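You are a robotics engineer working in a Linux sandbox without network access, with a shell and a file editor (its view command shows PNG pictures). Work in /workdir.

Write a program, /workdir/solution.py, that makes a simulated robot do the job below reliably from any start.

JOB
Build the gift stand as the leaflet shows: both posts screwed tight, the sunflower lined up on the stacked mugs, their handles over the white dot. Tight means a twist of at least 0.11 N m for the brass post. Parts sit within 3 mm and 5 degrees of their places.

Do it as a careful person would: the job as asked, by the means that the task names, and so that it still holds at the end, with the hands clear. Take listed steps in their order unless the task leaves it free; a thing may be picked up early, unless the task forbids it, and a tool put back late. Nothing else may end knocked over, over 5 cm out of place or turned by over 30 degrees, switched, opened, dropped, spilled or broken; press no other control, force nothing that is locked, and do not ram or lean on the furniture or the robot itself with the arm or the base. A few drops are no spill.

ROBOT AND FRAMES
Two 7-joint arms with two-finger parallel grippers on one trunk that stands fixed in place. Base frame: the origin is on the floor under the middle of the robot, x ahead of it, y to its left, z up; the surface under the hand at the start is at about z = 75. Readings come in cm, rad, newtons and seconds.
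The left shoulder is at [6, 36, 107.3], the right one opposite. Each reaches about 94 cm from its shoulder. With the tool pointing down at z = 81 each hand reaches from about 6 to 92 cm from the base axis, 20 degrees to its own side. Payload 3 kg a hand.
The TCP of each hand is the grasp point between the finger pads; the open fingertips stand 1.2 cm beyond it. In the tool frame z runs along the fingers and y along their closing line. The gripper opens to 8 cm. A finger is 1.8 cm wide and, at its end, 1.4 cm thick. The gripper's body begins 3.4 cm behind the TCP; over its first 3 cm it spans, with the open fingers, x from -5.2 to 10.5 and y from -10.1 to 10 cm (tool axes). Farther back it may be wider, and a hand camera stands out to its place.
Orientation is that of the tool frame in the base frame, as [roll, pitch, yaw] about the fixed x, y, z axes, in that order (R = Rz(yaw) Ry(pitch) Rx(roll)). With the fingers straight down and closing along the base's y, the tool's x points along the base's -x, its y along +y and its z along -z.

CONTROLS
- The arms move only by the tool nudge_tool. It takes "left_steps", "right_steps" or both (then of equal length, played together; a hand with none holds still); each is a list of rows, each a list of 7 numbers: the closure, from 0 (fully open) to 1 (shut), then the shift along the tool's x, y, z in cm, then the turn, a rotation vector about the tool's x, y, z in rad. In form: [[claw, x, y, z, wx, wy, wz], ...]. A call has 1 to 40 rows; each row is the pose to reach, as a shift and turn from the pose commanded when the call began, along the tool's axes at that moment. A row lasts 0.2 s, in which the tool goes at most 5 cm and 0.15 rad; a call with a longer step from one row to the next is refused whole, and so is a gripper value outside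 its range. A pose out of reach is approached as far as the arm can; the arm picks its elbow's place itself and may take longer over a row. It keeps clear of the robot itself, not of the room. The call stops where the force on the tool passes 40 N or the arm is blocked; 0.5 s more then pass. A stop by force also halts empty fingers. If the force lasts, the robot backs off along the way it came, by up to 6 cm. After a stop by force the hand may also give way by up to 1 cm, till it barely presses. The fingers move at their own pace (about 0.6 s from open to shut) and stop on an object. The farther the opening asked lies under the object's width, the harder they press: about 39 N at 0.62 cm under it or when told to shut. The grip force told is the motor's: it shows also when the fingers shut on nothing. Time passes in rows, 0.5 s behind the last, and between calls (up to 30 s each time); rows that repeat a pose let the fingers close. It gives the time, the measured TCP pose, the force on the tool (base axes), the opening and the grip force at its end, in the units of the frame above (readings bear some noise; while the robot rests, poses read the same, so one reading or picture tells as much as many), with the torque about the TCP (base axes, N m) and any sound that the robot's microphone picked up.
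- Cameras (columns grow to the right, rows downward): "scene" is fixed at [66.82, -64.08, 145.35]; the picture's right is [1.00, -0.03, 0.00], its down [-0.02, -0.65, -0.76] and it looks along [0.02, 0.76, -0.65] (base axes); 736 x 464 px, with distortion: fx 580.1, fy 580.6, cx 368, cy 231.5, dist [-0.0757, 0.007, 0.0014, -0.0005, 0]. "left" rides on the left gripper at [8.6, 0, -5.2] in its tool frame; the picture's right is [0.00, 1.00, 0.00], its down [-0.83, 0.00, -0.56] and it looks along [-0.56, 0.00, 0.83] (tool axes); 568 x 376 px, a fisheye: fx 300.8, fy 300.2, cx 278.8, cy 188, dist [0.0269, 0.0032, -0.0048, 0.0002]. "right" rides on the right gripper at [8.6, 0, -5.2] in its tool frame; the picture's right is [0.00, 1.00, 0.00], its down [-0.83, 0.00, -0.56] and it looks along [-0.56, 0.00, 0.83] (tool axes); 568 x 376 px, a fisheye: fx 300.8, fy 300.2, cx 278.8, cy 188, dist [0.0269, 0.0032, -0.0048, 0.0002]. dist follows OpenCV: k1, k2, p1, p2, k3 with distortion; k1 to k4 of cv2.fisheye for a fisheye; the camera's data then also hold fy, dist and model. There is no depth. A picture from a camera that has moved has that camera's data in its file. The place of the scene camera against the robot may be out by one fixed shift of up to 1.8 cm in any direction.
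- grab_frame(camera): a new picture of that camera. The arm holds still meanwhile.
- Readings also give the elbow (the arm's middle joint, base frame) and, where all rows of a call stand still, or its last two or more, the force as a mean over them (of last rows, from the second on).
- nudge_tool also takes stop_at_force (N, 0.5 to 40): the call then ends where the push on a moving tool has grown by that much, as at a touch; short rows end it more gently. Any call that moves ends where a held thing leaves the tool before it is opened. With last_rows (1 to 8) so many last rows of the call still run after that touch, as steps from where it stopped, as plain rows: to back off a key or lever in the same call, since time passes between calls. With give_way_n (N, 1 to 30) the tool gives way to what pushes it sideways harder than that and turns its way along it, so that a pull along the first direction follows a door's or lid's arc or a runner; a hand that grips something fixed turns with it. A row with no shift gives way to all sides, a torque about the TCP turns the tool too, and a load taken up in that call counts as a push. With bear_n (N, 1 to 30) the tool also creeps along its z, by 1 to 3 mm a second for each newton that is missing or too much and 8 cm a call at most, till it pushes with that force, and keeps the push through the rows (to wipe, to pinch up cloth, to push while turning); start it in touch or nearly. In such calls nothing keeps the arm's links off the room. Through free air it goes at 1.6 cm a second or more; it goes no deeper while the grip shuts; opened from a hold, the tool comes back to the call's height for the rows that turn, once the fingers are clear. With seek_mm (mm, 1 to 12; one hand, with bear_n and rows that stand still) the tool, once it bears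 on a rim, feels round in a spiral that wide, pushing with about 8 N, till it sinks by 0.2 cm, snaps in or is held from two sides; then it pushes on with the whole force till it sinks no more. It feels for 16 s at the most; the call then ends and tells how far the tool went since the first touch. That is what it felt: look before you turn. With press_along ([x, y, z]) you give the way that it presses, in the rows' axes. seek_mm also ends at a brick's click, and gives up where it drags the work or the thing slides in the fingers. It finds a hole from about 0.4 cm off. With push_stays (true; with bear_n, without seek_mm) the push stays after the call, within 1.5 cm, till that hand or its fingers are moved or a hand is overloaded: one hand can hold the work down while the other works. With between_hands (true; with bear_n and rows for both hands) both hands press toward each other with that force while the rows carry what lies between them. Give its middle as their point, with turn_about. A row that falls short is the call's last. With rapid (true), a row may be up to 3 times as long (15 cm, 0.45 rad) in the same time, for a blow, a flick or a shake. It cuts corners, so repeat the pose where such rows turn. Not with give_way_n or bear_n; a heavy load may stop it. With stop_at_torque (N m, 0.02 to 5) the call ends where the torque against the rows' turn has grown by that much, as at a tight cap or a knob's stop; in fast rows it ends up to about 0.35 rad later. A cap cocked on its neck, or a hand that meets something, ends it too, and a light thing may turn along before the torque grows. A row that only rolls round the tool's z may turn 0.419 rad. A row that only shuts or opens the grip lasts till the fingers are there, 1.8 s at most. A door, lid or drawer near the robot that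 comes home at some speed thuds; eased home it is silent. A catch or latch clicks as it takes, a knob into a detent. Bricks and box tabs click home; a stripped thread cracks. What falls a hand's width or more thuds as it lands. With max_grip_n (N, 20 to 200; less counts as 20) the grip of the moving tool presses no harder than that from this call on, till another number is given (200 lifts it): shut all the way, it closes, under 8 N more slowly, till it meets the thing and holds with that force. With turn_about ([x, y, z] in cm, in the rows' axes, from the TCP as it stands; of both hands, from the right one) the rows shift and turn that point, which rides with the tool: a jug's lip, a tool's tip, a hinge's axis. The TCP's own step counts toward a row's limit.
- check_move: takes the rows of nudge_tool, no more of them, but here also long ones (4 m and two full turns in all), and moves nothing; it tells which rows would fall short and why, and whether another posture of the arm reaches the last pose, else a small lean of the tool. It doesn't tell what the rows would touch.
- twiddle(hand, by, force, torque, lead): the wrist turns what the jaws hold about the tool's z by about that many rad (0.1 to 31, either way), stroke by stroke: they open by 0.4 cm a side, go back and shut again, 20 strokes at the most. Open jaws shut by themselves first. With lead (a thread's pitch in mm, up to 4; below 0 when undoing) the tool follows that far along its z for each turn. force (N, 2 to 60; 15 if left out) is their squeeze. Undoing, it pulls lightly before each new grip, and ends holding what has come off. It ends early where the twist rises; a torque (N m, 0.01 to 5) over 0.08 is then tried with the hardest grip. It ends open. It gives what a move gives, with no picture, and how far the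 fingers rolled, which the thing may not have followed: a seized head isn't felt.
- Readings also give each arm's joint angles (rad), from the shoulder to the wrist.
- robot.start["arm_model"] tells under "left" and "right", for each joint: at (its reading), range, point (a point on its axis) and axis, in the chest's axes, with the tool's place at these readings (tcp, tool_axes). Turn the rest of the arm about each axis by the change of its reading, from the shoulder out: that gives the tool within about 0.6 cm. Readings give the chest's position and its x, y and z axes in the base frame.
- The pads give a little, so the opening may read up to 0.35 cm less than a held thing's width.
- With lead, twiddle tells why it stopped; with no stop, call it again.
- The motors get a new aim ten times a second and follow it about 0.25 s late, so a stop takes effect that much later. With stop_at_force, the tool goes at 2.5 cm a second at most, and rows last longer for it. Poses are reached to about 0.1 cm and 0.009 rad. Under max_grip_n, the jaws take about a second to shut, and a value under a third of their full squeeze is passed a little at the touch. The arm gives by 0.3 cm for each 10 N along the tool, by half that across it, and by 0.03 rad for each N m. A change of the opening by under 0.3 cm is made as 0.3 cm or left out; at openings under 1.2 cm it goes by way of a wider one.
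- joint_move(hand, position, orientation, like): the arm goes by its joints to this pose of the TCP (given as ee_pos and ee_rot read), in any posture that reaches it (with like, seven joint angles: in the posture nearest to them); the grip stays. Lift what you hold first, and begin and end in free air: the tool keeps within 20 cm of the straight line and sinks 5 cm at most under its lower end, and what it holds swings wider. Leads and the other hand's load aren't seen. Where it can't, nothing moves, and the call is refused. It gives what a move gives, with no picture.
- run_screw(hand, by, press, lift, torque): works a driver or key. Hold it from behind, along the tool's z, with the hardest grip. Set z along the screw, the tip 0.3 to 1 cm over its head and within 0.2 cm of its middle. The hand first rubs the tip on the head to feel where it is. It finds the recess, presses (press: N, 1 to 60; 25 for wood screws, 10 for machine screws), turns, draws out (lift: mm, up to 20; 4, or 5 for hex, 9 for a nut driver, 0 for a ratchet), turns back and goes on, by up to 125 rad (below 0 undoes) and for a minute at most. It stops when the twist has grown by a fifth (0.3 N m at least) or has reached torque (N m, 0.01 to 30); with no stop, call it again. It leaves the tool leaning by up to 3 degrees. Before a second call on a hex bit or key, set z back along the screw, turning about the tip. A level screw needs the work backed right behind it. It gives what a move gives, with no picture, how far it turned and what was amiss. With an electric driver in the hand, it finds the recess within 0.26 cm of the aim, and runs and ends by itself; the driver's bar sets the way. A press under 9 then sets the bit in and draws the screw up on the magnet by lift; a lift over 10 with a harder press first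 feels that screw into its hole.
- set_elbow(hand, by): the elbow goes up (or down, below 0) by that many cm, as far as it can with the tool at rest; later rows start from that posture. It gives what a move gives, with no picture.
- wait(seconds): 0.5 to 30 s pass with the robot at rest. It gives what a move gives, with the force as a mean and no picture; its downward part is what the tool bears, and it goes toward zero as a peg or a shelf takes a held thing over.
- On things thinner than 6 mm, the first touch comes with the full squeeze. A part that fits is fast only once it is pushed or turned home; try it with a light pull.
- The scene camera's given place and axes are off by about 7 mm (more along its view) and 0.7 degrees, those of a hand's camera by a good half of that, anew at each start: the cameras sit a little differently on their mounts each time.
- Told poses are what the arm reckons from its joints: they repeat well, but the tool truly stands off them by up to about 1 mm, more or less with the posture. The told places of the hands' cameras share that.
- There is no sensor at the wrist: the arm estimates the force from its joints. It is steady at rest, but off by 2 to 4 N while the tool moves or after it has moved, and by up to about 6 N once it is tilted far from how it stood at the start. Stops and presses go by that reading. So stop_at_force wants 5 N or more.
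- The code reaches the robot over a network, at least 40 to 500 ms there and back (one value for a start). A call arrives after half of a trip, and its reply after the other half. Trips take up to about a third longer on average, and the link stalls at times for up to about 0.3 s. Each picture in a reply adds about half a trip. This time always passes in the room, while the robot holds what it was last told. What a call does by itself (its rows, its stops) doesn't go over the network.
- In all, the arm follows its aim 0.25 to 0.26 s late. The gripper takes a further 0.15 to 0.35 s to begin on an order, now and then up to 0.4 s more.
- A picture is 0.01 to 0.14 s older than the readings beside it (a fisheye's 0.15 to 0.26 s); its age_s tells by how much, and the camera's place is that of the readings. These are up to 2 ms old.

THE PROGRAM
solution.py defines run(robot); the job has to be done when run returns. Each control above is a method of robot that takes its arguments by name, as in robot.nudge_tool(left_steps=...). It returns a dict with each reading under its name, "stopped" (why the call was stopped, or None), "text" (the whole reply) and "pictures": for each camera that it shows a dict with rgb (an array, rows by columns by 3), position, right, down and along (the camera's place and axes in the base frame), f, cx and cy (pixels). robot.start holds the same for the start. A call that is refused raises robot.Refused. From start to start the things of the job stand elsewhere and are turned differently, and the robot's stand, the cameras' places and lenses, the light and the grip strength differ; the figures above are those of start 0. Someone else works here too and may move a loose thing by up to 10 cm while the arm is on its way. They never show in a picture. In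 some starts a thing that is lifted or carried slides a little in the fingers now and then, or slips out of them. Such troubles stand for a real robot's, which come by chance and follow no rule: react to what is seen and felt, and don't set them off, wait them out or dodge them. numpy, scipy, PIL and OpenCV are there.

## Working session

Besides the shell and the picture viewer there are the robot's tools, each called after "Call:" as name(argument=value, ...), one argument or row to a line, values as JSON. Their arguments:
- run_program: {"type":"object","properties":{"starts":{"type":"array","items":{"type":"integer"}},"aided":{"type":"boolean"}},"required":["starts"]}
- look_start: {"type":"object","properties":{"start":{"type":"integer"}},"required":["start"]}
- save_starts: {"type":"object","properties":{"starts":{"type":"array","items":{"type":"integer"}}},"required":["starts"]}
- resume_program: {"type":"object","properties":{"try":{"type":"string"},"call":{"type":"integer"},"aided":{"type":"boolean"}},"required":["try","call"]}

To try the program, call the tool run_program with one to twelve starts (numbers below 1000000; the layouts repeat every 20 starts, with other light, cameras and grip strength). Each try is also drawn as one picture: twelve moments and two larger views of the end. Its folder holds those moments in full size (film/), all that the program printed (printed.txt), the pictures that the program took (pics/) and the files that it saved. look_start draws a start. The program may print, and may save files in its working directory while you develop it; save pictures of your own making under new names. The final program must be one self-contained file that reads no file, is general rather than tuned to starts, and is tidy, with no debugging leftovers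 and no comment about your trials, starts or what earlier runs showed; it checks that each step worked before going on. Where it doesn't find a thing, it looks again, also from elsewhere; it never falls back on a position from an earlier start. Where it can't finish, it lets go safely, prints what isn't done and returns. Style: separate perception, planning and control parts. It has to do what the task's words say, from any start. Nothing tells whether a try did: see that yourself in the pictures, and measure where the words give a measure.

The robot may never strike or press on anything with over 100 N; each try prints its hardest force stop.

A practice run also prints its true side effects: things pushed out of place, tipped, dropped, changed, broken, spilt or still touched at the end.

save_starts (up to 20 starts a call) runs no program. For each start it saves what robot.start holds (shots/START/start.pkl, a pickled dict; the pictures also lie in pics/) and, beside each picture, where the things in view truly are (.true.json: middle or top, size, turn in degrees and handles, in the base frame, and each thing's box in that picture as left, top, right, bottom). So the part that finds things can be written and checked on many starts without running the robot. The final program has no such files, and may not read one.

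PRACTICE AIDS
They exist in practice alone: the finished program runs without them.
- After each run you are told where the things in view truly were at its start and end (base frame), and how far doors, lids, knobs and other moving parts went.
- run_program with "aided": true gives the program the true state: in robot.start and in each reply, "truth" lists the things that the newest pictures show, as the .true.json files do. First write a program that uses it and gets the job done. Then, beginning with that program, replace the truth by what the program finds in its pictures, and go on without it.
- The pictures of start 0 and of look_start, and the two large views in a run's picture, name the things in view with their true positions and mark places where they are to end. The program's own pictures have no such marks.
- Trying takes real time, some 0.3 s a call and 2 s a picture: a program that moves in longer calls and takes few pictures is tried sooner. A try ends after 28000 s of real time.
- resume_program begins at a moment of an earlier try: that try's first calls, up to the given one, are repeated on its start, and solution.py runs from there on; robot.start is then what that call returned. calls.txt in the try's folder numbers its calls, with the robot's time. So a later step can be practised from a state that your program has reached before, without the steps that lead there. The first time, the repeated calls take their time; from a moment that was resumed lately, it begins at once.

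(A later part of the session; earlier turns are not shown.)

```bash
cd /workdir; cat src/e_scene.py
```

```text
# ======================================================================================
# Perception: finding the kit
# ======================================================================================

TABLE_GUESS = np.array([76.0, 0.0, 75.0])
TABLE_REACH = (24, 42)
MOUNT_FREEDOM = freedom((0.4, 0.4, 0.8), 0.01)
SCENE_FREEDOM = freedom(1.0, 0.012)
POSE_FREEDOM = freedom(0.06, 0.001)


def sweep(views, shape, frame, reach, span, step):
    """Guesses for a thing that rests within a reach and a turn of a pose."""
    frames = spins(frame, span, min(0.25, (step + step ** 2) / shape.radius))
    return guesses(views, shape, frames, lattice(reach, step), step)


def settled(views, thing, tilt=0.0):
    return refitted(views, thing, on_level(thing.frame, tilt=tilt), (4, 3, 2, 2, 2))


def settle(views, thing, tilt=0.0):
    return support(views, settled(views, thing, tilt))


def free_of(others, thing, found):
    """Those of some guesses in which a thing does not reach into the points of others."""
    return (guess for guess in found if separation(thing.at(guess[1]), others, 0) > -0.75)


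def narrowed(views, thing, coarse, span, count):
    """Makes the first of some coarse guesses finer, and gives the best few of them as things."""
    others = surface_of(other for other in views[0].things.values() if other.name != thing.name)
    pool = list(itertools.islice(free_of(others, thing, coarse), 10 * count))
    for nearby, keep in ((1.3, 3 * count), (3.5, count)):
        sweeps = ((sweep(views, thing.shape, frame, nearby, span, 0.25), frame) for _, frame in pool)
        finer, pool = [next(free_of(others, thing, found), (-1, frame)) for found, frame in sweeps], []
        for guess in best_first(finer):
            if len(pool) < keep and all(gap(guess[1], frame)[0] > 1 for _, frame in pool):
                pool.append(guess)
    return [thing.at(frame) for _, frame in pool]


def candidates(views, thing, reach, span=np.pi):
    """Where the pictures may show a thing around its resting pose, as (support, thing), the best first."""
    coarse = sweep(views, thing.shape, thing.frame, reach, span, 0.8)
    found = narrowed(views, thing, coarse, min(span, 1.5 / thing.shape.radius), 6)
    return best_first([(settle(views, other), other) for other in found])


def mug_name(views, mug):
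    """Names a mug by the hue of its inner wall."""
    wall = apply(mug.frame, circle((0, 0, 4.0), 4.6, 24)["centre"])
    colours = []
    for view in views:
        seen = view.sees(wall, mug.name) & (np.sum((apply(mug.frame, 4 * Z) - wall) * (view.eye - wall), 1) > 0)
        colours += list(view.sample(view.project(wall)[None])[0][seen])
    hue = cv2.cvtColor(np.float32([[np.median(colours or [ANY], axis=0)]]), cv2.COLOR_RGB2HSV)[0, 0, 0]
    return min(MUG_HUES, key=lambda name: abs(wrap(hue - MUG_HUES[name], 360)))


def find_handle(views, mug, least_turn=0.0):
    """Turns a mug about its axis if its handle shows better elsewhere; one that should show and doesn't counts less."""
    def merit(frame):
        return np.sum(hits(views, Thing(mug.name, HANDLE, frame), 3) - 0.55) + 2 * (gap(frame, mug.frame)[1] < 0.01)

    best = max(spins(mug.frame, np.pi, 0.05, mug.frame[:3, 2]), key=merit)
    if gap(best, mug.frame)[1] > least_turn:
        mug.frame = best


def find_base(views):
    return candidates(views, Thing("base", BASE, upright(TABLE_GUESS + BASE_HEIGHT * Z)), TABLE_REACH)[0][1]


def fit_mounts(views, base):
    """Fits the hand cameras' mounts and the base to the edges of the base and of the finger pads."""
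    mounts = {view.mount: MOUNT_FREEDOM for view in views}
    pads = [(View(view.picture, view.tool, view.mount, [], {}), Thing("pads", PADS, view.tool)) for view in views]
    pairs = [(view, base) for view in views]
    for item in (*mounts, *(view.offset for view in views)):
        item.frame = pose()
    fit(pairs, {**mounts, base: on_level(base.frame)}, (14, 14, 12, 10, 8, 6, 5, 4, 3))
    loose = {**mounts, base: freedom(1, (0.001, 0.001, 0.05)), **{view.offset: POSE_FREEDOM for view in views}}
    fit(pairs, loose, (3, 2, 2))
    for view in views:
        view.offset.frame = pose()
    fit(pairs + pads, loose, (8, 6, 5, 4, 3, 2, 2, 2))


def calibrate(views):
    """Gives the base if the cameras can be fitted to it. Only after a first fit do they tell its front from its back."""
    for _ in range(2):
        base = find_base(views)
        fit_mounts(views, base)
    if support(views, base) > 0.8:
        return base
    for view in views:
        view.mount.frame = pose()


def assembly(carrier, things):
    """One shape for things that keep their places about a carrier."""
    back = inverse(carrier.frame)
    return Shape(carrier.shape.solids, *(moved(thing.shape.outline, back @ thing.frame) for thing in things))


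def calibrate_fixed(view):
    """Fits the fixed camera's mount to the things that the hands' cameras have found."""
    base, things = view.things["base"], view.things.values()
    seen = next(sweep([view], assembly(base, things), base.frame, 6, 0.02, 0.3))[1][:3, 3]
    shift, sight = base.position - seen, unit(seen - view.eye)
    view.mount.frame = pose((shift - sight * np.dot(shift, sight)) @ view.told[:3, :3])
    fit([(view, thing) for thing in things], {view.mount: SCENE_FREEDOM}, (6, 5, 4, 4, 3, 3, 2, 2))


def find_rack(views, things, name, middle):
    """Adds a rack, and those of its missing parts that show in it."""
    shape, kind, part_shape, places = RACKS[name]
    if name not in things:
        filled = Shape(shape.solids, shape.outline, *(moved(part_shape.outline[::3], pose(at)) for at in places))
        score, rack = candidates(views, Thing(name, filled, middle), TABLE_REACH, np.pi / 2)[0]
        if score < 0.4:
            return
        things[name] = Thing(name, shape, rack.frame)
    missing = [part for part in (f"{kind} {n + 1}" for n in range(len(places))) if part not in things]
    frames = [things[name].frame @ pose(at) for at in places]
    frames = [frame for frame in frames
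              if all(gap(frame, other.frame)[0] > 1 for other in things.values() if other.shape is part_shape)]
    if missing:
        parts = [Thing(f"place {n}", part_shape, frame) for n, frame in enumerate(frames)]
        things.update({part.name: part for part in parts})
        scores = [settle(views, part, 0.03) for part in parts]
        for part in parts:
            del things[part.name]
        shown = [part for score, part in zip(scores, parts) if score > max(0.3, sorted(scores)[-len(missing)] - 1e-6)]
        for part, found in zip(missing, shown):
            things[part] = Thing(part, part_shape, found.frame)
            things[part].ride(things[name])


def mugs_near(views, mug, reach):
    """The mugs that show around a resting pose, as (support, mug) named by their hues, the best first."""
    found = []
    for score, other in candidates(views, mug, reach, 0):
        if score > 0.3:
            find_handle(views, other)
        score, other.name = settle(views, other), mug_name(views, other)
        found.append((score, other))
    return best_first(found)


def bars_near(views, frame, table, reach):
    """Where the bar may lie around a pose, on the table or on its rest, as (support, bar), the best first."""
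    frames = [shifted(frame, (table + height - frame[2, 3]) * Z) for height in (0, 1.2)]
    return best_first([found for at in frames for found in candidates(views, Thing("bar", BAR, at), reach, np.pi / 2)])


def find_kit(views, things):
    """Adds what the views show of the kit and is not yet among the things; the base must be there."""
    base = things["base"]
    table = base.position[2] - BASE_HEIGHT
    middle = upright([*TABLE_GUESS[:2], table])
    for name in RACKS:
        find_rack(views, things, name, middle)
    if not all(name in things for name in MUG_HUES):
        for score, mug in mugs_near(views, Thing("mug", MUG, middle), TABLE_REACH):
            if score > 0.5:
                things.setdefault(mug.name, mug)
    if "bar" not in things:
        score, bar = bars_near(views, middle, table, TABLE_REACH)[0]
        if score > 0.7:
            things["bar"] = bar
    if "rest" not in things:
        score, rest = candidates(views, Thing("rest", BAR_REST, middle), TABLE_REACH)[0]
        if score > 0.8:
            things["rest"] = rest
        elif "bar" in things and things["bar"].position[2] > table + 0.6:
            things["rest"] = Thing("rest", Shape([block(6, 16, -1.2, 0)]), things["bar"].frame)
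    if "leaflet" not in things:
        behind = pose(base.position + [18, 0, -BASE_HEIGHT], rot(Y * LEAFLET_LEAN))
        score, leaflet = candidates(views, Thing("leaflet", LEAFLET, behind), (10, 20), 0.35)[0]
        if score > 0.5:
            things["leaflet"] = leaflet


# ======================================================================================
# Perception: keeping track of what was found. Each function tells how well the views bear its result out.
# ======================================================================================

# The play of a part in its seat: the turns to try, and how uncertain each is about the part's axes.
SEAT_PLAY = {POST: ([0.1 * X, 0.1 * Y], (0.02, 0.02, 0.001)),
             MUG: ([0.1 * X, 0.1 * Y, 0.2 * Z], (0.02, 0.02, 0.1)),
             COASTER: ([0.055 * X, 0.11 * X], (0.03, 0.005, 0.01)),
             BAR: ([0.1 * Y, 0.05 * X], (0.01, 0.02, 0.01)),
             SPOON: ([0.1 * X, 0.1 * Y], (0.02, 0.02, 0.001))}


def metal_views(views, part):
    """For a part of steel or brass: the views with only what is thin and more or less blue than its surroundings."""
    sign = {SPOON: 1, POST: -1}.get(part.shape)
    views = [copy.copy(view) for view in views if sign]
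    for view in views:
        red, _, blue = cv2.split(view.image)
        thin = cv2.morphologyEx(sign * (blue - red) / (blue + red + 0.1), cv2.MORPH_TOPHAT, np.ones((25, 25)))
        view.image, view.grains = np.clip(thin - 0.07, 0, 0.25)[..., None] * np.float32(0.7 * sign * MORE_BLUE), {}
    return views


def track_carrier(views, carrier):
    """Refits the base, a rack or the bar with what it carries, and brings the other views in line with the first."""
    if carrier.carrier:
        score = track_carrier(views, carrier.carrier)
        refitted(views, carrier, freedom(0.1, 0.005), (3, 2, 2))
        return score
    group = [thing for thing in views[0].things.values() if carrier in thing.bearers()]

    def refit(frame):
        carrier.frame = frame
        loose = {carrier: freedom((0.3, 0.3, 0.05), (0.0005, 0.0005, 0.02)),
                 **{view.offset: freedom(0.15, 0.001) for view in views[1:]}}
        fit([(view, thing) for view in views for thing in group], loose, (8, 6, 4, 3, 2, 2))
        carrier.frame = upright(carrier.position, yaw_of(carrier.frame))
        return belief(views, *group), carrier.frame

    score, frame = refit(carrier.frame)
    if score < 0.4:
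        elsewhere = itertools.islice(sweep(views, assembly(carrier, group), frame, 11, 0.6, 0.5), 3)
        other = best_first([refit(guess) for _, guess in elsewhere])[0]
        score, frame = other if other[0] > 0.6 else refit(frame)
    carrier.frame = frame
    return score


def track_resting(views, part):
    """Refits a part that rests on the table, near where it is thought to be."""
    start, views = part.frame, views + metal_views(views, part)
    nearby = itertools.islice(sweep(views, part.shape, start, 1.5, 0.2 * (part.shape is not MUG), 0.15), 3)
    contest(views, part, [settled(views, part.at(frame)) for frame in (start, *(guess for _, guess in nearby))])
    if part.shape is MUG and gap(start, part.frame)[0] > 0.4:
        find_handle(views, part)
    return settle(views, part)


def track_held(views, part):
    """Refits a part in the fingers of the hand that took the first view, where it may have slid."""
    tool = views[0].tool

    def rival(frame, shift, turn):
        loose = freedom((shift, 0.08, shift), (0.015, turn, 0.015), inverse(frame) @ tool)
        return refitted(views, part.at(frame), loose)

    frames = spins(part.frame, 0.7, 0.25 / part.shape.radius, tool[:3, 1], tool[:3, 3])
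    slid = guesses(views, part.shape, frames, lattice(2.5, 0.2, tool[:3, 0], tool[:3, 2]), 0.2)
    rivals = [rival(frame, 0.3, 0.05) for _, frame in itertools.islice(slid, 4)]
    return contest(views, part, [rival(part.frame, 0.08, 0.01), *rivals])


def track_seated(views, part, seat):
    """Refits a part that should have the pose of its seat, but may lean or still be where it was last seen."""
    turns, looseness = SEAT_PLAY[part.shape]
    askew = [seat @ pose(rotation=rot(sign * turn)) for turn in turns for sign in (1, -1)]
    rivals = [refitted(views, part.at(frame), freedom(0.12, looseness)) for frame in (seat, part.frame, *askew)]
    contest(views, part, [*rivals, part.at(seat)] if part.shape is COASTER else [part.at(seat), *rivals])
    if part.shape is MUG:
        find_handle(views, part, 0.5)
    return belief(views, part)


# ======================================================================================
# Perception: finding a part again after it fell or was moved
# ======================================================================================

RELIEF_CELL, OVERHANG = 0.3, 4.0

# The ranges of the tilt about its own x, in degrees, in which a part may come to rest.
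REPOSES = {POST: [(0, 0), (30, 150)], SPOON: [(30, 150)], COASTER: [(15, 165)], BAR: [(-45, 45)],
           MUG: [(-35, 35), (90, 90)]}


def relief(things, table):
    """Gives a function that tells the height of what a part could lie on under each of some points."""
    heights = np.full((1024, 1024), table, np.float32)

    def cells(points):
        return np.int32((points[..., :2] - TABLE_GUESS[:2]) / RELIEF_CELL + len(heights) / 2 + 0.5)

    solids = [apply(thing.frame, solid.corners()) for thing in things for solid in thing.shape.solids]
    for corners in sorted(solids, key=lambda corners: corners[:, 2].max()):
        if corners[:, 2].min() < table + OVERHANG:
            cv2.fillConvexPoly(heights, cv2.convexHull(cells(corners)), corners[:, 2].max())
    return lambda points: cv2.remap(heights, np.int16(cells(points)), None, cv2.INTER_NEAREST)


def landings(shape, ground, places):
    """Yields, as (attitude, places of the centre), the ways in which a shape lies lowest over some places."""
    points = shape.surface[::len(shape.surface) // 50]
    step = min(0.25, 1.2 / shape.radius)
    for yaw, (low, high) in itertools.product(np.arange(0, 2 * np.pi, step), REPOSES[shape]):
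        tilts = np.linspace(low, high, 1 + 2 * int((high - low) * DEG / step / 2)) * DEG
        attitudes = [pose(rotation=rot(Z * yaw) @ rot(X * tilt)) @ pose(-shape.centre) for tilt in tilts]
        levels = np.array([(ground(places[:, None] + body) - body[:, 2]).max(1)
                           for body in (apply(attitude, points) for attitude in attitudes)])
        lowest = np.argmin(levels, axis=0)
        for index in np.unique(lowest):
            yield attitudes[index], (places + np.outer(levels[index], Z))[lowest == index]


def fall_guesses(views, shape, ground, places):
    """Yields poses that differ in which a shape may have come to rest, as (agreement, pose), the best first."""
    ways = list(landings(shape, ground, places))
    scores = np.concatenate([agreement(views, shape, [attitude], centres, 0.8)[0] for attitude, centres in ways])
    attitudes = np.float32([attitude for attitude, centres in ways for _ in centres])
    centres = np.concatenate([centres for _, centres in ways])
    while scores.max() > -np.inf:
        index = np.argmax(scores)
        yield scores[index], shifted(attitudes[index], centres[index])
        near = np.flatnonzero(np.linalg.norm(centres - centres[index], axis=1) < 1.3)
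        scores[near[attitudes[near, :3, 2] @ attitudes[index, :3, 2] > 0.5]] = -np.inf


def loosely_fitted(views, part):
    return refitted(views, part, freedom(0.5, 0.1, pose(part.shape.centre)), (6, 4, 3, 2, 2))


def in_seats(views, part):
    """The part in each free seat, in its rack or on the stand, in which the views show it."""
    things = views[0].things
    seats = [(name, pose(at)) for name, (*_, shape, places) in RACKS.items() if shape is part.shape for at in places]
    seats += [(step_of(part.name).carrier, place) for place in step_of(part.name).places]
    seated = [Thing(part.name, part.shape, place, things[name]) for name, place in seats if name in things]
    return [one for one in seated
            if is_single(things, one) and min(track_seated(views, one, one.frame), support(views, one)) > 0.45]


def fallen(views, part, reach):
    """The part in each pose within a reach of where it last was in which the views show it."""
    things, metal = views[0].things, metal_views(views, part)
    ground = relief([thing for thing in things.values() if thing is not part], things["base"].position[2] - BASE_HEIGHT)
    coarse = fall_guesses(metal or views, part.shape, ground, part.centre * (1, 1, 0) + lattice(reach, 0.8))
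    found = narrowed(metal or views, part, coarse, 1.5 / part.shape.radius, 14 if part.shape is SPOON else 7)
    found = [loosely_fitted(metal or views, one) for one in (part.at(part.frame), *found)]
    return [one for one in found if is_single(things, one) and support(metal or views, one) > (0.4 if metal else 0.52)]


def is_single(things, part):
    """Whether a part is not just another one of its kind, in that one's place."""
    return all(np.linalg.norm(part.centre - other.centre) > 1.2 for other in things.values()
               if other.shape is part.shape and other.name != part.name)


def find_part(views, part, reach):
    """Looks for a part in its seats or else within a reach of where it last was; tells whether it was found."""
    found = in_seats(views, part) or fallen(views, part, reach)
    found = [one for one in found if part.shape is not MUG or mug_name(views, one) == part.name]
    if not found:
        return False
    views = views + metal_views(views, part) * (found[0].carrier is None)
    best = max(found, key=lambda one: evidence(views, one))
    if part.shape is MUG:
        find_handle(views, best)
    if part.shape is SPOON:
        best.frame = max(spins(best.frame, 1.6, 0.26, best.frame[:3, 2]), key=lambda at: evidence(views, part.at(at)))
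    frame, part.carrier = loosely_fitted(views, best).frame, best.carrier
    part.frame = frame if tilt_of(frame) > 0.035 else upright(frame[:3, 3], yaw_of(frame))
    return True
```

```bash
cd /workdir; cat src/d_vision.py; cat dev/mk.py dev/hooks.py dev/x_drop.py
```

```text
# ======================================================================================
# Perception: cameras, and fitting outlines to the edges in their pictures
# ======================================================================================

@dataclass(eq=False)
class Offset:
    """A small correction to a camera's told pose, in the camera's own axes."""
    frame: np.ndarray = field(default_factory=pose)


class View:
    """A picture, with the camera that took it and the things that may hide others in it.

    A hand's camera is placed by the pose of its tool, which is steadier than the place told with the picture.
    """

    def __init__(self, picture, tool, mount, arms, things):
        self.picture, self.tool = picture, tool
        self.lens = [picture[key] for key in ("model", "f", "fy", "cx", "cy", "dist")]
        axes = Rotation.from_matrix(np.transpose([picture["right"], picture["down"], picture["along"]]))
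        self.told = pose(picture["position"], axes.as_matrix()) if tool is None else tool @ CAMERA
        self.mount, self.offset, self.arms, self.things, self.grains = mount, Offset(), arms, things, {}
        self.image = cv2.GaussianBlur(np.asarray(picture["rgb"], np.float32) / 255, (0, 0), 0.6)

    @property
    def frame(self):
        return self.told @ self.mount.frame @ self.offset.frame

    @property
    def eye(self):
        return self.frame[:3, 3]

    def project(self, points):
        model, fx, fy, cx, cy, k = self.lens
        x, y, z = np.moveaxis(apply(inverse(self.frame), points), -1, 0)
        if model == "fisheye":
            radius = np.hypot(x, y) + 1e-9
            angle = np.minimum(np.arctan2(radius, z), 1.5)
            scale = angle * np.polyval([*k[3::-1], 1], angle ** 2) / radius
            u, v = x * scale, y * scale
        else:
            x, y = (np.clip(side / np.maximum(z, 1e-3), -1.5, 1.5) for side in (x, y))
            square = x * x + y * y
            scale = np.polyval([k[4], k[1], k[0], 1], square)
            u = x * scale + 2 * k[2] * x * y + k[3] * (square + 2 * x * x)
            v = y * scale + 2 * k[3] * x * y + k[2] * (square + 2 * y * y)
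        return np.stack([fx * u + cx, fy * v + cy], -1)

    def inside(self, pixels, margin=3):
        size = np.array(self.image.shape[1::-1])
        return np.all((pixels > margin) & (pixels < size - 1 - margin), axis=-1)

    def sees(self, points, name=None):
        seen = self.inside(self.project(points))
        for thing in (*self.arms, *self.things.values()):
            if thing.name != name and seen.any():
                seen &= ~thing.hides(self.eye, points)
        return seen

    def sample(self, pixels, image=None):
        return cv2.remap(self.image if image is None else image, pixels.astype(np.float32), None,
                         cv2.INTER_LINEAR, borderMode=cv2.BORDER_REPLICATE)


@dataclass
class Trace:
    """The visible contour points of a thing in a view. The normals are a pixel long, or longer at close range."""
    points: np.ndarray
    pixels: np.ndarray
    normals: np.ndarray
    contrast: np.ndarray
    rows: np.ndarray


def trace(view, thing):
    rows = moved(thing.shape.outline, thing.frame)
    sight, tangents = unit(rows["centre"] - view.eye), rows["tangent"]
    across = np.cross(tangents, sight)
    facing = np.sum(unit(across) * rows["outward"], 1)
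    sides = unit(across) * (np.where(facing < 0, -1, 1) * rows["flip"])[:, None]
    points = rows["centre"] + sides * rows["radius"][:, None]
    seen = (np.linalg.norm(across, axis=1) > 0.08) & view.sees(points + 0.08 * sides, thing.name)
    seen &= ~thing.hides(view.eye, points + 0.05 * sides)
    seen &= (np.abs(facing) > 0.15) | ~rows["outward"].any(1)
    seen &= (np.sum(rows["face"] * sight, 1) < -0.15) | ~rows["face"].any(1)
    points, tangents, sides = points[seen], tangents[seen], sides[seen]
    pixels = view.project(points)
    normals = unit(view.project(points + 0.01 * tangents) - pixels) @ [[0, 1], [-1, 0]]
    normals *= np.sign(np.sum(normals * (view.project(points + 0.01 * sides) - pixels), 1))[:, None]
    normals *= np.maximum(1, SHAPE_ERROR * view.lens[1] / np.linalg.norm(points - view.eye, axis=1))[:, None]
    return Trace(points, pixels, normals, rows["contrast"][seen], np.flatnonzero(seen))


def strength(change, contrast):
    """How well a change of colour per pixel, from outside to inside, suits the contrast."""
    return np.where(contrast.any(-1), np.sum(change * contrast, -1), np.linalg.norm(change, axis=-1))


def nearest_edges(view, traced, reach):
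    """For each contour point: how many normals outward its edge lies, and how clear that is (0 to 1)."""
    steps = np.arange(-reach - 1.0, reach + 1.01, 0.5)
    colours = view.sample(traced.pixels[:, None] + steps[:, None] * traced.normals[:, None])
    slope = strength(colours[:, :-2] - colours[:, 2:], traced.contrast[:, None])
    before, here, after = slope[:, :-2], slope[:, 1:-1], slope[:, 2:]
    peaks = (here >= before) & (here > after) & (here > FAINTEST_EDGE)
    best = np.argmax(peaks * here * np.exp(-(steps[2:-2] / reach) ** 2), axis=1)
    before, here, after, found = (a[np.arange(len(best)), best] for a in (before, here, after, peaks))
    shift = 0.25 * (after - before) / np.maximum(2 * here - before - after, 1e-6)
    return (steps[2:-2][best] + shift) * found, found * np.minimum(here / CLEAR_EDGE, 1)


FAINTEST_EDGE, CLEAR_EDGE = 0.012, 0.04
EDGE_NOISE, SHAPE_ERROR = 1.0, 0.055


def twist(values):
    return pose(values[:3], rot(values[3:]))


def leverage(pull, points, frame):
    """How the points' image distances change as they move with a frame, in that frame's axes."""
    turn = frame[:3, :3]
    return np.hstack([pull @ turn, np.cross(points - frame[:3, 3], pull) @ turn])


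def fit(pairs, freedoms, reaches=(4, 3, 2, 2, 2)):
    """Moves things and camera offsets until the outlines of the (view, thing) pairs meet their edges.

    freedoms gives, for each thing or offset that may move, the twists by which it is uncertain.
    """
    starts = {item: item.frame.copy() for item in freedoms}
    slots = {item: slice(6 * i, 6 * i + 6) for i, item in enumerate(freedoms)}
    values = np.zeros(6 * len(freedoms))
    for reach in reaches:
        normal, drift = np.eye(len(values)), -values
        for view, thing in pairs:
            traced = trace(view, thing)
            if not len(traced.points):
                continue
            misses, clarity = nearest_edges(view, traced, reach)
            shifts = view.project(traced.points[:, None] + 0.01 * np.eye(3)) - traced.pixels[:, None]
            pull = dot(shifts, traced.normals[:, None]) / (0.01 * dot(traced.normals, traced.normals))[:, None]
            rows = np.zeros((len(pull), len(values)))
            for item in (*thing.bearers(), view.mount, view.offset):
                if item in slots:
                    sign, frame = (1, item.frame) if isinstance(item, Thing) else (-1, view.frame)
                    rows[:, slots[item]] = sign * leverage(pull, traced.points, frame) @ freedoms[item]
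            weights = clarity / (1 + (misses / (0.15 * reach ** 1.7)) ** 2) / EDGE_NOISE ** 2
            normal += rows.T @ (rows * weights[:, None])
            drift += rows.T @ (weights * misses)
        values += np.linalg.solve(normal, drift)
        for item, start in starts.items():
            item.frame = start @ twist(freedoms[item] @ values[slots[item]])


def freedom(shifts, turns, about=None):
    """Uncertainties along and about the axes of a pose, which is given in the item's own frame."""
    about = pose() if about is None else about
    axes = about[:3, :3]
    return np.block([[axes * shifts, np.cross(about[:3, 3], axes.T).T * turns], [0 * axes, axes * turns]])


def on_level(frame, shift=0.5, turn=0.1, tilt=0.0):
    """The freedom of a thing that rests on a level surface."""
    return freedom((shift, shift, 0.01), (tilt, tilt, turn), pose(rotation=frame[:3, :3].T))


def hits(views, thing, reach=2):
    """For each visible point of a thing's outline: how surely it lies on an edge."""
    found = [np.zeros(0)]
    for view in views:
        traced = trace(view, thing)
        if len(traced.points):
            misses, clarity = nearest_edges(view, traced, reach)
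            found.append(clarity * (np.abs(misses) < 0.45 * reach))
    return np.concatenate(found)


def support(views, thing):
    """The share of a thing's visible outline that lies on an edge."""
    found = hits(views, thing)
    return found.sum() / max(len(found), 20)


def belief(views, *things):
    """Like the support, but about a half for things of which little can be seen."""
    found = np.concatenate([hits(views, thing) for thing in things])
    return (found.sum() + 10) / (len(found) + 20)


def evidence(views, thing):
    """How many more of a thing's visible outline points lie on an edge than would by chance."""
    return np.sum(hits(views, thing) - 0.4)


def refitted(views, thing, loose, reaches=(6, 4, 3, 2, 2, 2)):
    fit([(view, thing) for view in views], {thing: loose}, reaches)
    return thing


def contest(views, part, rivals):
    """Gives a part the first rival's pose, unless the views clearly favour another's; tells the belief in it."""
    scores = [evidence(views, rival) for rival in rivals]
    scores[0] += 4 + 0.1 * abs(scores[0])
    part.frame = rivals[np.argmax(scores)].frame
    return belief(views, part)


def edge_directions(view):
    """Which way the edges run, as doubled angles, in the picture without the lens's distortion; and its extent."""
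    across, down = (np.arange(-half, half + 1) / view.lens[1] for half in FLAT_HALF)
    pixels = np.float32([view.project(apply(view.frame, np.outer(across, X) + row * Y + Z)) for row in down])
    flat, inside = view.sample(pixels), view.inside(pixels)[..., None]
    gx, gy = (cv2.Sobel(flat, -1, *order, scale=1 / 8) for order in ((1, 0), (0, 1)))
    doubled = np.stack([dot(gy, gy) - dot(gx, gx), -2 * dot(gx, gy)], -1)
    doubled *= inside / (np.linalg.norm(doubled, axis=-1, keepdims=True) + (CLEAR_EDGE / 2) ** 2)
    return np.int8(127 * np.dstack([doubled, inside]))


def grain(view, blur):
    """A view's edge directions, spread by a blur, with 127 standing for 1."""
    if not view.grains:
        view.grains[0] = edge_directions(view)
    if blur not in view.grains:
        spread = cv2.GaussianBlur(np.float32(view.grains[0][..., :2]), (0, 0), blur) * ((1 + 0.3 * blur) / 127)
        view.grains[blur] = np.dstack([np.int8(np.rint(127 * np.tanh(spread))), view.grains[0][..., 2]])
    return view.grains[blur]


FLAT_HALF, BATCH = (470, 300), 16000


def sight_terms(rows, back):
    """Affine maps from a shift in a camera's axes to each row's place, direction in the picture and facing."""
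    rows = moved(rows, back)
    factors = np.zeros((6, len(rows), 3))
    factors[:3], factors[5] = np.eye(3)[:, None], rows["face"]
    factors[3:5] = rows["tangent"].T[:2, :, None] * Z - rows["tangent"][:, 2:] * np.eye(3)[:2, None]
    return np.ascontiguousarray(np.dstack([factors, dot(factors, rows["centre"])]).transpose(0, 2, 1), np.float32)


def agreement(views, shape, frames, shifts, step):
    """For each frame moved by each shift: how well the pictures' edges run along the shape's outline."""
    outline = shape.outline[::(len(shape.outline) // (40 if len(shifts) > 500 or step > 0.5 else 100)) | 1]
    rows = np.concatenate([moved(outline, frame) for frame in frames])
    side, mean = np.float32(rows["radius"] * rows["flip"]), np.ones(len(outline), np.float32) / len(outline) / 127
    scores, witnesses = np.zeros((2, len(shifts), len(frames)))
    size = 1 + BATCH // len(rows)
    for view in views:
        focal, back = np.float32(view.lens[1]), inverse(view.frame)
        range_ = np.linalg.norm(frames[0][:3, 3] + shifts.mean(0) - view.eye)
        edges = grain(view, max(1, round(0.6 * step * float(focal) / range_)))
        moves, terms = np.float32(np.c_[shifts @ back[:3, :3].T, np.ones(len(shifts))]), sight_terms(rows, back)
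        for batch in (slice(start, start + size) for start in range(0, len(shifts), size)):
            x, y, z, dx, dy, facing = moves[batch] @ terms
            square, scale = dx * dx + dy * dy + 1e-9, focal / np.maximum(z, 0.1)
            if side.any():
                aside = side / np.sqrt(square)
                x, y = x - aside * dy, y + aside * dx
            found = cv2.remap(edges, x * scale + FLAT_HALF[0], y * scale + FLAT_HALF[1], cv2.INTER_NEAREST)
            match = (found[..., 0] * (dx * dx - dy * dy) + found[..., 1] * (2 * dx * dy)) * (facing <= 0) / square
            for total, values in ((scores, match), (witnesses, np.float32(found[..., 2]))):
                total[batch] += (values.reshape(-1, len(mean)) @ mean).reshape(-1, len(frames))
    return (scores / np.sqrt(witnesses + 0.5)).T


def lattice(reach, step, a=X, b=Y):
    """Shifts along two directions, as far as the reach (one number, or one for each direction)."""
    u, v = np.meshgrid(*(np.arange(-(far // step), far // step + 1) * step for far in np.broadcast_to(reach, 2)))
    return u.reshape(-1, 1) * a + v.reshape(-1, 1) * b


def spins(frame, span, step, axis=Z, centre=None):
    centre = frame[:3, 3] if centre is None else centre
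    return [turned(frame, axis * angle, centre) for angle in np.arange(-(span // step), span // step + 1) * step]


def guesses(views, shape, frames, shifts, step):
    """Yields poses that lie apart, as (agreement, pose), the best agreeing first."""
    scores = agreement(views, shape, frames, shifts, step)
    best = scores.max(0)
    while best.max() > -np.inf:
        index = np.argmax(best)
        yield best[index], shifted(frames[np.argmax(scores[:, index])], shifts[index])
        best[np.linalg.norm(shifts - shifts[index], axis=1) < 1.6 * step] = -np.inf
# mk.py [final] | [stop=name] [from=run:call] [extra=file]
import sys,glob,zlib,base64
A=dict(a.split('=') for a in sys.argv[1:] if '=' in a)
s=''.join(open(f).read() for f in sorted(glob.glob('/workdir/src/*.py')))
if 'final' not in sys.argv:
    st,call='',0
    if 'from' in A:
        r,call=A['from'].split(':'); call=int(call); st=base64.b64encode(zlib.compress(open(glob.glob('/workdir/runs/%s*'%r)[0]+'/s%04d.pkl'%call,'rb').read())).decode()
    s+='\nCALL0, STOP_AT, STATE = %d, %r, %r\n'%(call,A.get('stop'),st)+open('/workdir/dev/hooks.py').read()
    if 'extra' in A: s+=open(A['extra']).read()
compile(s,'solution.py','exec'); open('/workdir/solution.py','w').write(s)


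# ---- dev hooks
import pickle, time, base64, traceback, zlib
np.set_printoptions(precision=2, suppress=True, linewidth=200)
def tw(f): return np.r_[f[:3, 3], rotvec_of(f) / DEG].round(2)
SHAPES = {k: v for k, v in list(globals().items()) if isinstance(v, Shape)}
def sname(sh): return next((k for k, v in SHAPES.items() if v is sh), None) or [(s.low, s.high, s.round) for s in sh.solids]
def unname(n): return SHAPES[n] if isinstance(n, str) else Shape([Solid(*s) for s in n])
class Spy:
    def __init__(s, robot): s.robot, s.n, s.t, s.truth, s.log = robot, CALL0, 0, None, open('log.txt', 'w')
    def __getattr__(s, k):
        f = getattr(s.robot, k)
        if k in ('start', 'Refused'): return f
        def call(**kw):
            s.n += 1
            if s.t > 3600: raise SystemError('dev time cap')
            r = f(**kw); s.text = [l for l in r.get('text', '').split('\n') if not l.startswith(('left_', 'right_', 'chest', 'time')) or 'angles' in l]; s.t = r.get('time_s', s.t); s.truth = r.get('truth') or s.truth
            side = next((x for x in ('left', 'right') if x + '_steps' in kw), None)
            if k == 'check_move':
                if 'fall short' in r['text']: say('check:', r['text'][:300].replace('\n', ' '))
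            elif side:
                rows = kw[side + '_steps']
                say('   ', side[0], len(rows), 'c%.2f' % rows[-1][0], {a: b for a, b in kw.items() if 'steps' not in a} or '', r[side + '_ee_pos'], 'F', r[side + '_force'], 'T', r[side + '_wrist_torque'], 'w', r[side + '_grip_width'], 'J', np.round(r[side + '_joint angles'], 1), 'E%.0f' % np.linalg.norm(r[side + '_elbow'] - ARMS[side == 'right'].posture(pose(r[side + '_ee_pos'], Rotation.from_euler('xyz', r[side + '_ee_rot']).as_matrix())).elbow), (r['stopped'] or '').replace('the force on the tool changed by as much as was asked; the commanded pose now lies on the row\'s line, as far along as the tool got', 'force'), *[l for l in r['text'].split('\n') if 'sound' in l or 'hear' in l])
            return r
        return call
def say(*a):
    print('#%d %.0fs' % (SPY.n, SPY.t), *a, file=SPY.log, flush=True)
def state(job):
    return dict(things={n: (sname(t.shape), t.frame) for n, t in job.things.items()}, mount=job.mount.frame, riding={n: t.carrier.name for n, t in job.things.items() if isinstance(t.carrier, Thing)},
                rest={k: v for k, v in vars(job).items() if k not in ('robot', 'mount', 'hands', 'things', 'tried', 'loose_post', 'lost')}, lost=[(t.name, sname(t.shape), t.frame) for t in job.lost], loose=job.loose_post and job.loose_post.name,
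                hands={a.side: dict(mount=h.mount.frame, aim=h.aim, tool=h.frame, width=h.width, opening=h.opening, load=h.load and (h.load.name, h.load.local)) for a, h in job.hands.items()})
def restore(job, S):
    job.things.update({n: Thing(n, unname(s), f) for n, (s, f) in S['things'].items()}); job.mount.frame = S['mount']; vars(job).update(S['rest'])
    for a, h in job.hands.items():
        d = S['hands'][a.side]; h.mount.frame, h.aim, h.opening = d['mount'], d['aim'], d['opening']
    job.lost = [Thing(n, unname(s), f) for n, s, f in S.get('lost', [])]
    for n, c in S['riding'].items(): job.things[n].ride(job.things[c])
    job.placed = {n: next(q for st in STEPS for q in st.places if np.allclose(p, q)) for n, p in job.placed.items()}; job.loose_post = job.things.get(S.get('loose'))
def truth_of(t):
    key = t.name.split()[0] + (' st' if 'mug' in t.name else '')
    c = [x for x in SPY.truth or [] if key.replace('bar', 'bamboo bar').replace('post', 'brass post') in x['name']]
    if not c: return ''
    x = min(c, key=lambda x: np.linalg.norm(np.array(x['centre']) - t.centre))
    return 'TRUE %s yaw %s tilt %s z %s' % (x['centre'], x['yaw'], x.get('tilt'), x.get('foot_top_z'))
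def hook(owner, name, before=None, after=None):
    f = owner[name] if isinstance(owner, dict) else getattr(owner, name)
    def g(*a, **k):
        x = before(*a, **k) if before else None
        r = f(*a, **k)
        if after: after(r, x, *a, **k)
        return r
    owner.__setitem__(name, g) if isinstance(owner, dict) else setattr(owner, name, g)
def desc(a):
    R = a.tool[:3, :3]; f = R[:, 2]; up = R[:, 0] @ (unit(f * [1, 1, 0]) if np.hypot(*f[:2]) > .05 else X) > 0
    return '%s az%.0f p%.0f%s w%.1f s%.1f' % (a.arm.side[0], np.arctan2(*(f if np.hypot(*f[:2]) > .05 else R[:, 0])[1::-1]) / DEG, np.arccos(min(1, -f[2])) / DEG, 'U' if up else 'D', a.grasp.width, a.score)
def save_view(v, _, job, hand=None):
    pickle.dump(dict(pic=v.picture, cam=hand.arm.side if hand else 'scene', state=state(job), truth=SPY.truth), open('v%04d.pkl' % SPY.n, 'wb'))
def checkpoint(job, step):
    pickle.dump(state(job), open('s%04d.pkl' % SPY.n, 'wb')); say('STEP', step.names[0], 'cpu %.0f' % time.process_time())
    if STOP_AT and STOP_AT in step.names[0]: raise SystemError('dev stop')
hook(Job, 'look', None, save_view)
hook(Job, 'work_on', checkpoint)
hook(Job, 'approach', lambda j, p, a: say('approach', p.name, desc(a)))
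hook(Job, 'put', lambda j, h, a, *r: say('put', h.load.name, desc(a), tw(a.frame), 'w', h.width))
hook(Job, 'search', lambda j, a: (pickle.dump(state(j), open('s%04d.pkl' % SPY.n, 'wb')), say('SEARCH', a, 'cpu %.0f' % time.process_time())))
hook(globals(), 'find_part', None, lambda r, _, v, p, reach: (say('FIND', p.name, r, tw(p.frame), 'tilt %.0f' % (tilt_of(p.frame) / DEG), p.carrier and p.carrier.name, truth_of(p), 'cpu %.0f' % time.process_time()), print('#%d' % SPY.n, 'FIND', p.name, r, p.centre.round(), 'tilt %.0f' % (tilt_of(p.frame) / DEG), p.carrier and p.carrier.name)))
hook(Job, 'draw_out', lambda j, b: say('draw_out'))
hook(Hand, 'lower', None, lambda r, _, h, g, s: say('lower', r, 'dz %.2f' % (h.frame[2, 3] - g[2, 3]), 'F', h.force))
hook(Job, 'watch', None, lambda r, _, j, h, a: say('watch', r and ((r.frame @ CAMERA)[:3, 3] - h.load.centre).round()))
hook(globals(), 'track_seated', None, lambda r, _, v, p, e: say('seated', p.name, '%.2f' % r, 'off', np.r_[p.centre - p.at(e).centre, tw(inverse(e) @ p.frame)[3:]].round(2), truth_of(p)))
hook(globals(), 'find_kit', lambda v, t: set(t), lambda r, had, v, t: had != {'base'} and say('found', [(n, tw(t[n].frame)) for n in t if n not in had]))
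hook(globals(), 'track_resting', lambda v, p, *a: p.frame, lambda r, f, v, p, *a: say('resting', p.name, '%.2f' % r, tw(p.frame), 'moved', tw(inverse(f) @ p.frame), truth_of(p)))
hook(globals(), 'track_held', lambda v, p: p.frame, lambda r, f, v, p: say('held', p.name, '%.2f' % r, tw(p.frame), 'moved', tw(inverse(f) @ p.frame), truth_of(p)))
hook(globals(), 'track_carrier', lambda v, b: b.frame, lambda r, f, v, b: say('carrier', b.name, '%.2f' % r, tw(b.frame), 'moved', tw(inverse(f) @ b.frame)[[0, 1, 2, 5]], [x.offset.frame[:3, 3] for x in v[1:]], truth_of(b)))
hook(globals(), 'contest', lambda v, p, rs: [round(evidence(v, r)) for r in rs], lambda r, e, v, p, rs: say('contest', e))
hook(Hand, 'play', None, lambda r, _, h, p, *a, **k: r or h.stopped or say('SHORT', np.round(gap(p[-1], h.frame), 2), SPY.text))
hook(Hand, 'untwist', lambda h, g: h.joints, lambda r, j, h, g: say('UNTWIST', j, h.joints))
TW = []
hook(Hand, 'stroke', None, lambda r, _, h, *a: TW.append('%.1f,%.1f,%.2f' % tuple(r)))
hook(Hand, 'tighten', lambda *a: TW.clear(), lambda r, _, h, p, g: say('tighten', r, len(p), 'drift', (h.aim[:3, 3] - min(p, key=lambda t: gap(t, h.aim)[1])[:3, 3]), *TW))
hook(Mishap, '__init__', lambda e, m, **k: (say('MISHAP', m), print('#%d' % SPY.n, 'MISHAP', m)))
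_survey, _run = Job.survey, run
def survey(job):
    if STATE: return restore(job, pickle.loads(zlib.decompress(base64.b64decode(STATE))))
    _survey(job)
    for n, t in job.things.items(): say(n, tw(t.frame))
    say('mounts', tw(job.mount.frame), *[tw(h.mount.frame) for h in job.hands.values()])
Job.survey = survey
def run(robot):
    global SPY
    SPY = Spy(robot)
    try: _run(SPY)
    except Exception as e: print(repr(e) if isinstance(e, (Mishap, SystemError)) else repr(e)[:150]); say(traceback.format_exc())
    print('calls', SPY.n, 'time', SPY.t, 'cpu %.0f' % time.process_time())

import os, re
START = int(re.findall(r'\d+', os.getcwd())[-1]); RNG = np.random.default_rng(START)
LEAN, SWAY = [(2, .15), (1.5, .25)][START // 20 % 2]
HANDLING[COASTER].seat.sway = SWAY
HANDLING[COASTER].leeway = [(pose(high * Z, rot(X * lean * DEG)), -high) for high in (0, 0.5) for lean in (-LEAN, LEAN)]
_release = Hand.release
def release(h, opening, retreat):
    if h.load and h.load.shape is COASTER:
        a = h.wrench(); h.unload(); h.grip(opening); say('contact', a - h.wrench())
    _release(h, opening, retreat)
Hand.release = release
def drop(job, part, place, early):
    picks = job.source(part).leading(12)
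    if not picks: return say('no way', part.name)
    pick = max(picks, key=lambda a: a.score)
    hand = job.approach(part, pick); hand.grip(0.0); hand.take(part, pick.grasp)
    path = None
    if not early:
        hand.slide(shifted(hand.aim, pick.site.lift * Z), force=15.0); job.park(job.partner(hand))
        goal = shifted(hand.aim, place.position + (HANDLING[part.shape].seat.rim + HOVER) * Z - part.position)
        goal = between(hand.aim, goal, RNG.uniform(.3, .9))
        goal[2, 3] = np.clip(goal[2, 3], hand.aim[2, 3], hand.aim[2, 3] + 6) + 2; goal[0, 3] = min(goal[0, 3], 78); goal[1, 3] = .5 * goal[1, 3] + .5 * hand.aim[1, 3]
        way = next(routes(job.room(part, more=job.partner(hand).parts()), hand.arm, hand.aim, goal, hand.width, part), None)
        path = way and hand.along(way)
        path = path and path[:max(4, int(RNG.uniform(.75, 1.05) * len(path)))]
    if not path or len(path) < 3:
        path = [shifted(hand.aim, z * Z) for z in np.arange(.5, RNG.uniform(.7, 1) * pick.site.lift + 1.6, .5)]
    hand.play(path[:-3]); hand.unload(); hand.play(path[-3:], [min(8, hand.width + .8)] * 3)
    part.frame = hand.frame @ inverse(pick.grasp.tool)
    say('DROP', part.name, 'early' if early else 'late', tw(part.frame))
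    job.things.pop(part.name); hand.slide(shifted(hand.aim, 6 * Z), force=10.0)
def build(job):
    step = STEPS[5]
    for n in range(3):
        try: job.work_on(step)
        except Mishap as m:
            if any(h.load for h in job.hands.values()): raise
            name = next((x for x in step.names if x in str(m)), None)
            if name and job.things[name].carrier is job.base:
                job.placed[name] = min(step.places, key=lambda q: gap(job.base.frame @ q, job.things[name].frame)[0])
            elif m.lost: job.things.pop(m.lost.name); step.names.remove(m.lost.name)
    T = job.things; B = job.base
    bar = STEPS[6].places[0]
    todo = [([T[n] for n in step.names if n not in job.placed], [p.local for p in job.places(step)]),
            ([T[n] for n in STEPS[7].names], [bar @ q for q in STEPS[7].places]), ([T[n] for n in STEPS[7].names], [bar @ q for q in STEPS[7].places]),
            ([T['bar']], [bar]), ([T[n] for n in MUG_HUES], [s.places[0] for s in STEPS[1:5]]), ([T['post 1'], T['post 2']], STEPS[0].places)]
    for parts, places in todo:
        parts = [p for p in parts if p.name in T]
        if not parts: continue
        part = parts[RNG.integers(len(parts))]
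        try: drop(job, part, Thing(part.name, part.shape, places[RNG.integers(len(places))], B), RNG.random() < .25)
        except Exception as m:
            say('drop failed', repr(m))
            for h in job.hands.values():
                if h.load: h.unload(); h.grip(8.0)
    say('VIEWS')
    for hand in job.hands.values():
        hand.grip(FULL_OPENING)
        for eye, *turn in SURVEYS[hand.arm.side]:
            try: job.lead(hand, lookout(hand.arm, job.base.position + 4 * Z + eye, *turn)); job.look(hand)
            except Mishap: pass
    for hand in job.hands.values(): job.park(hand)
    job.look()
Job.build = build
```

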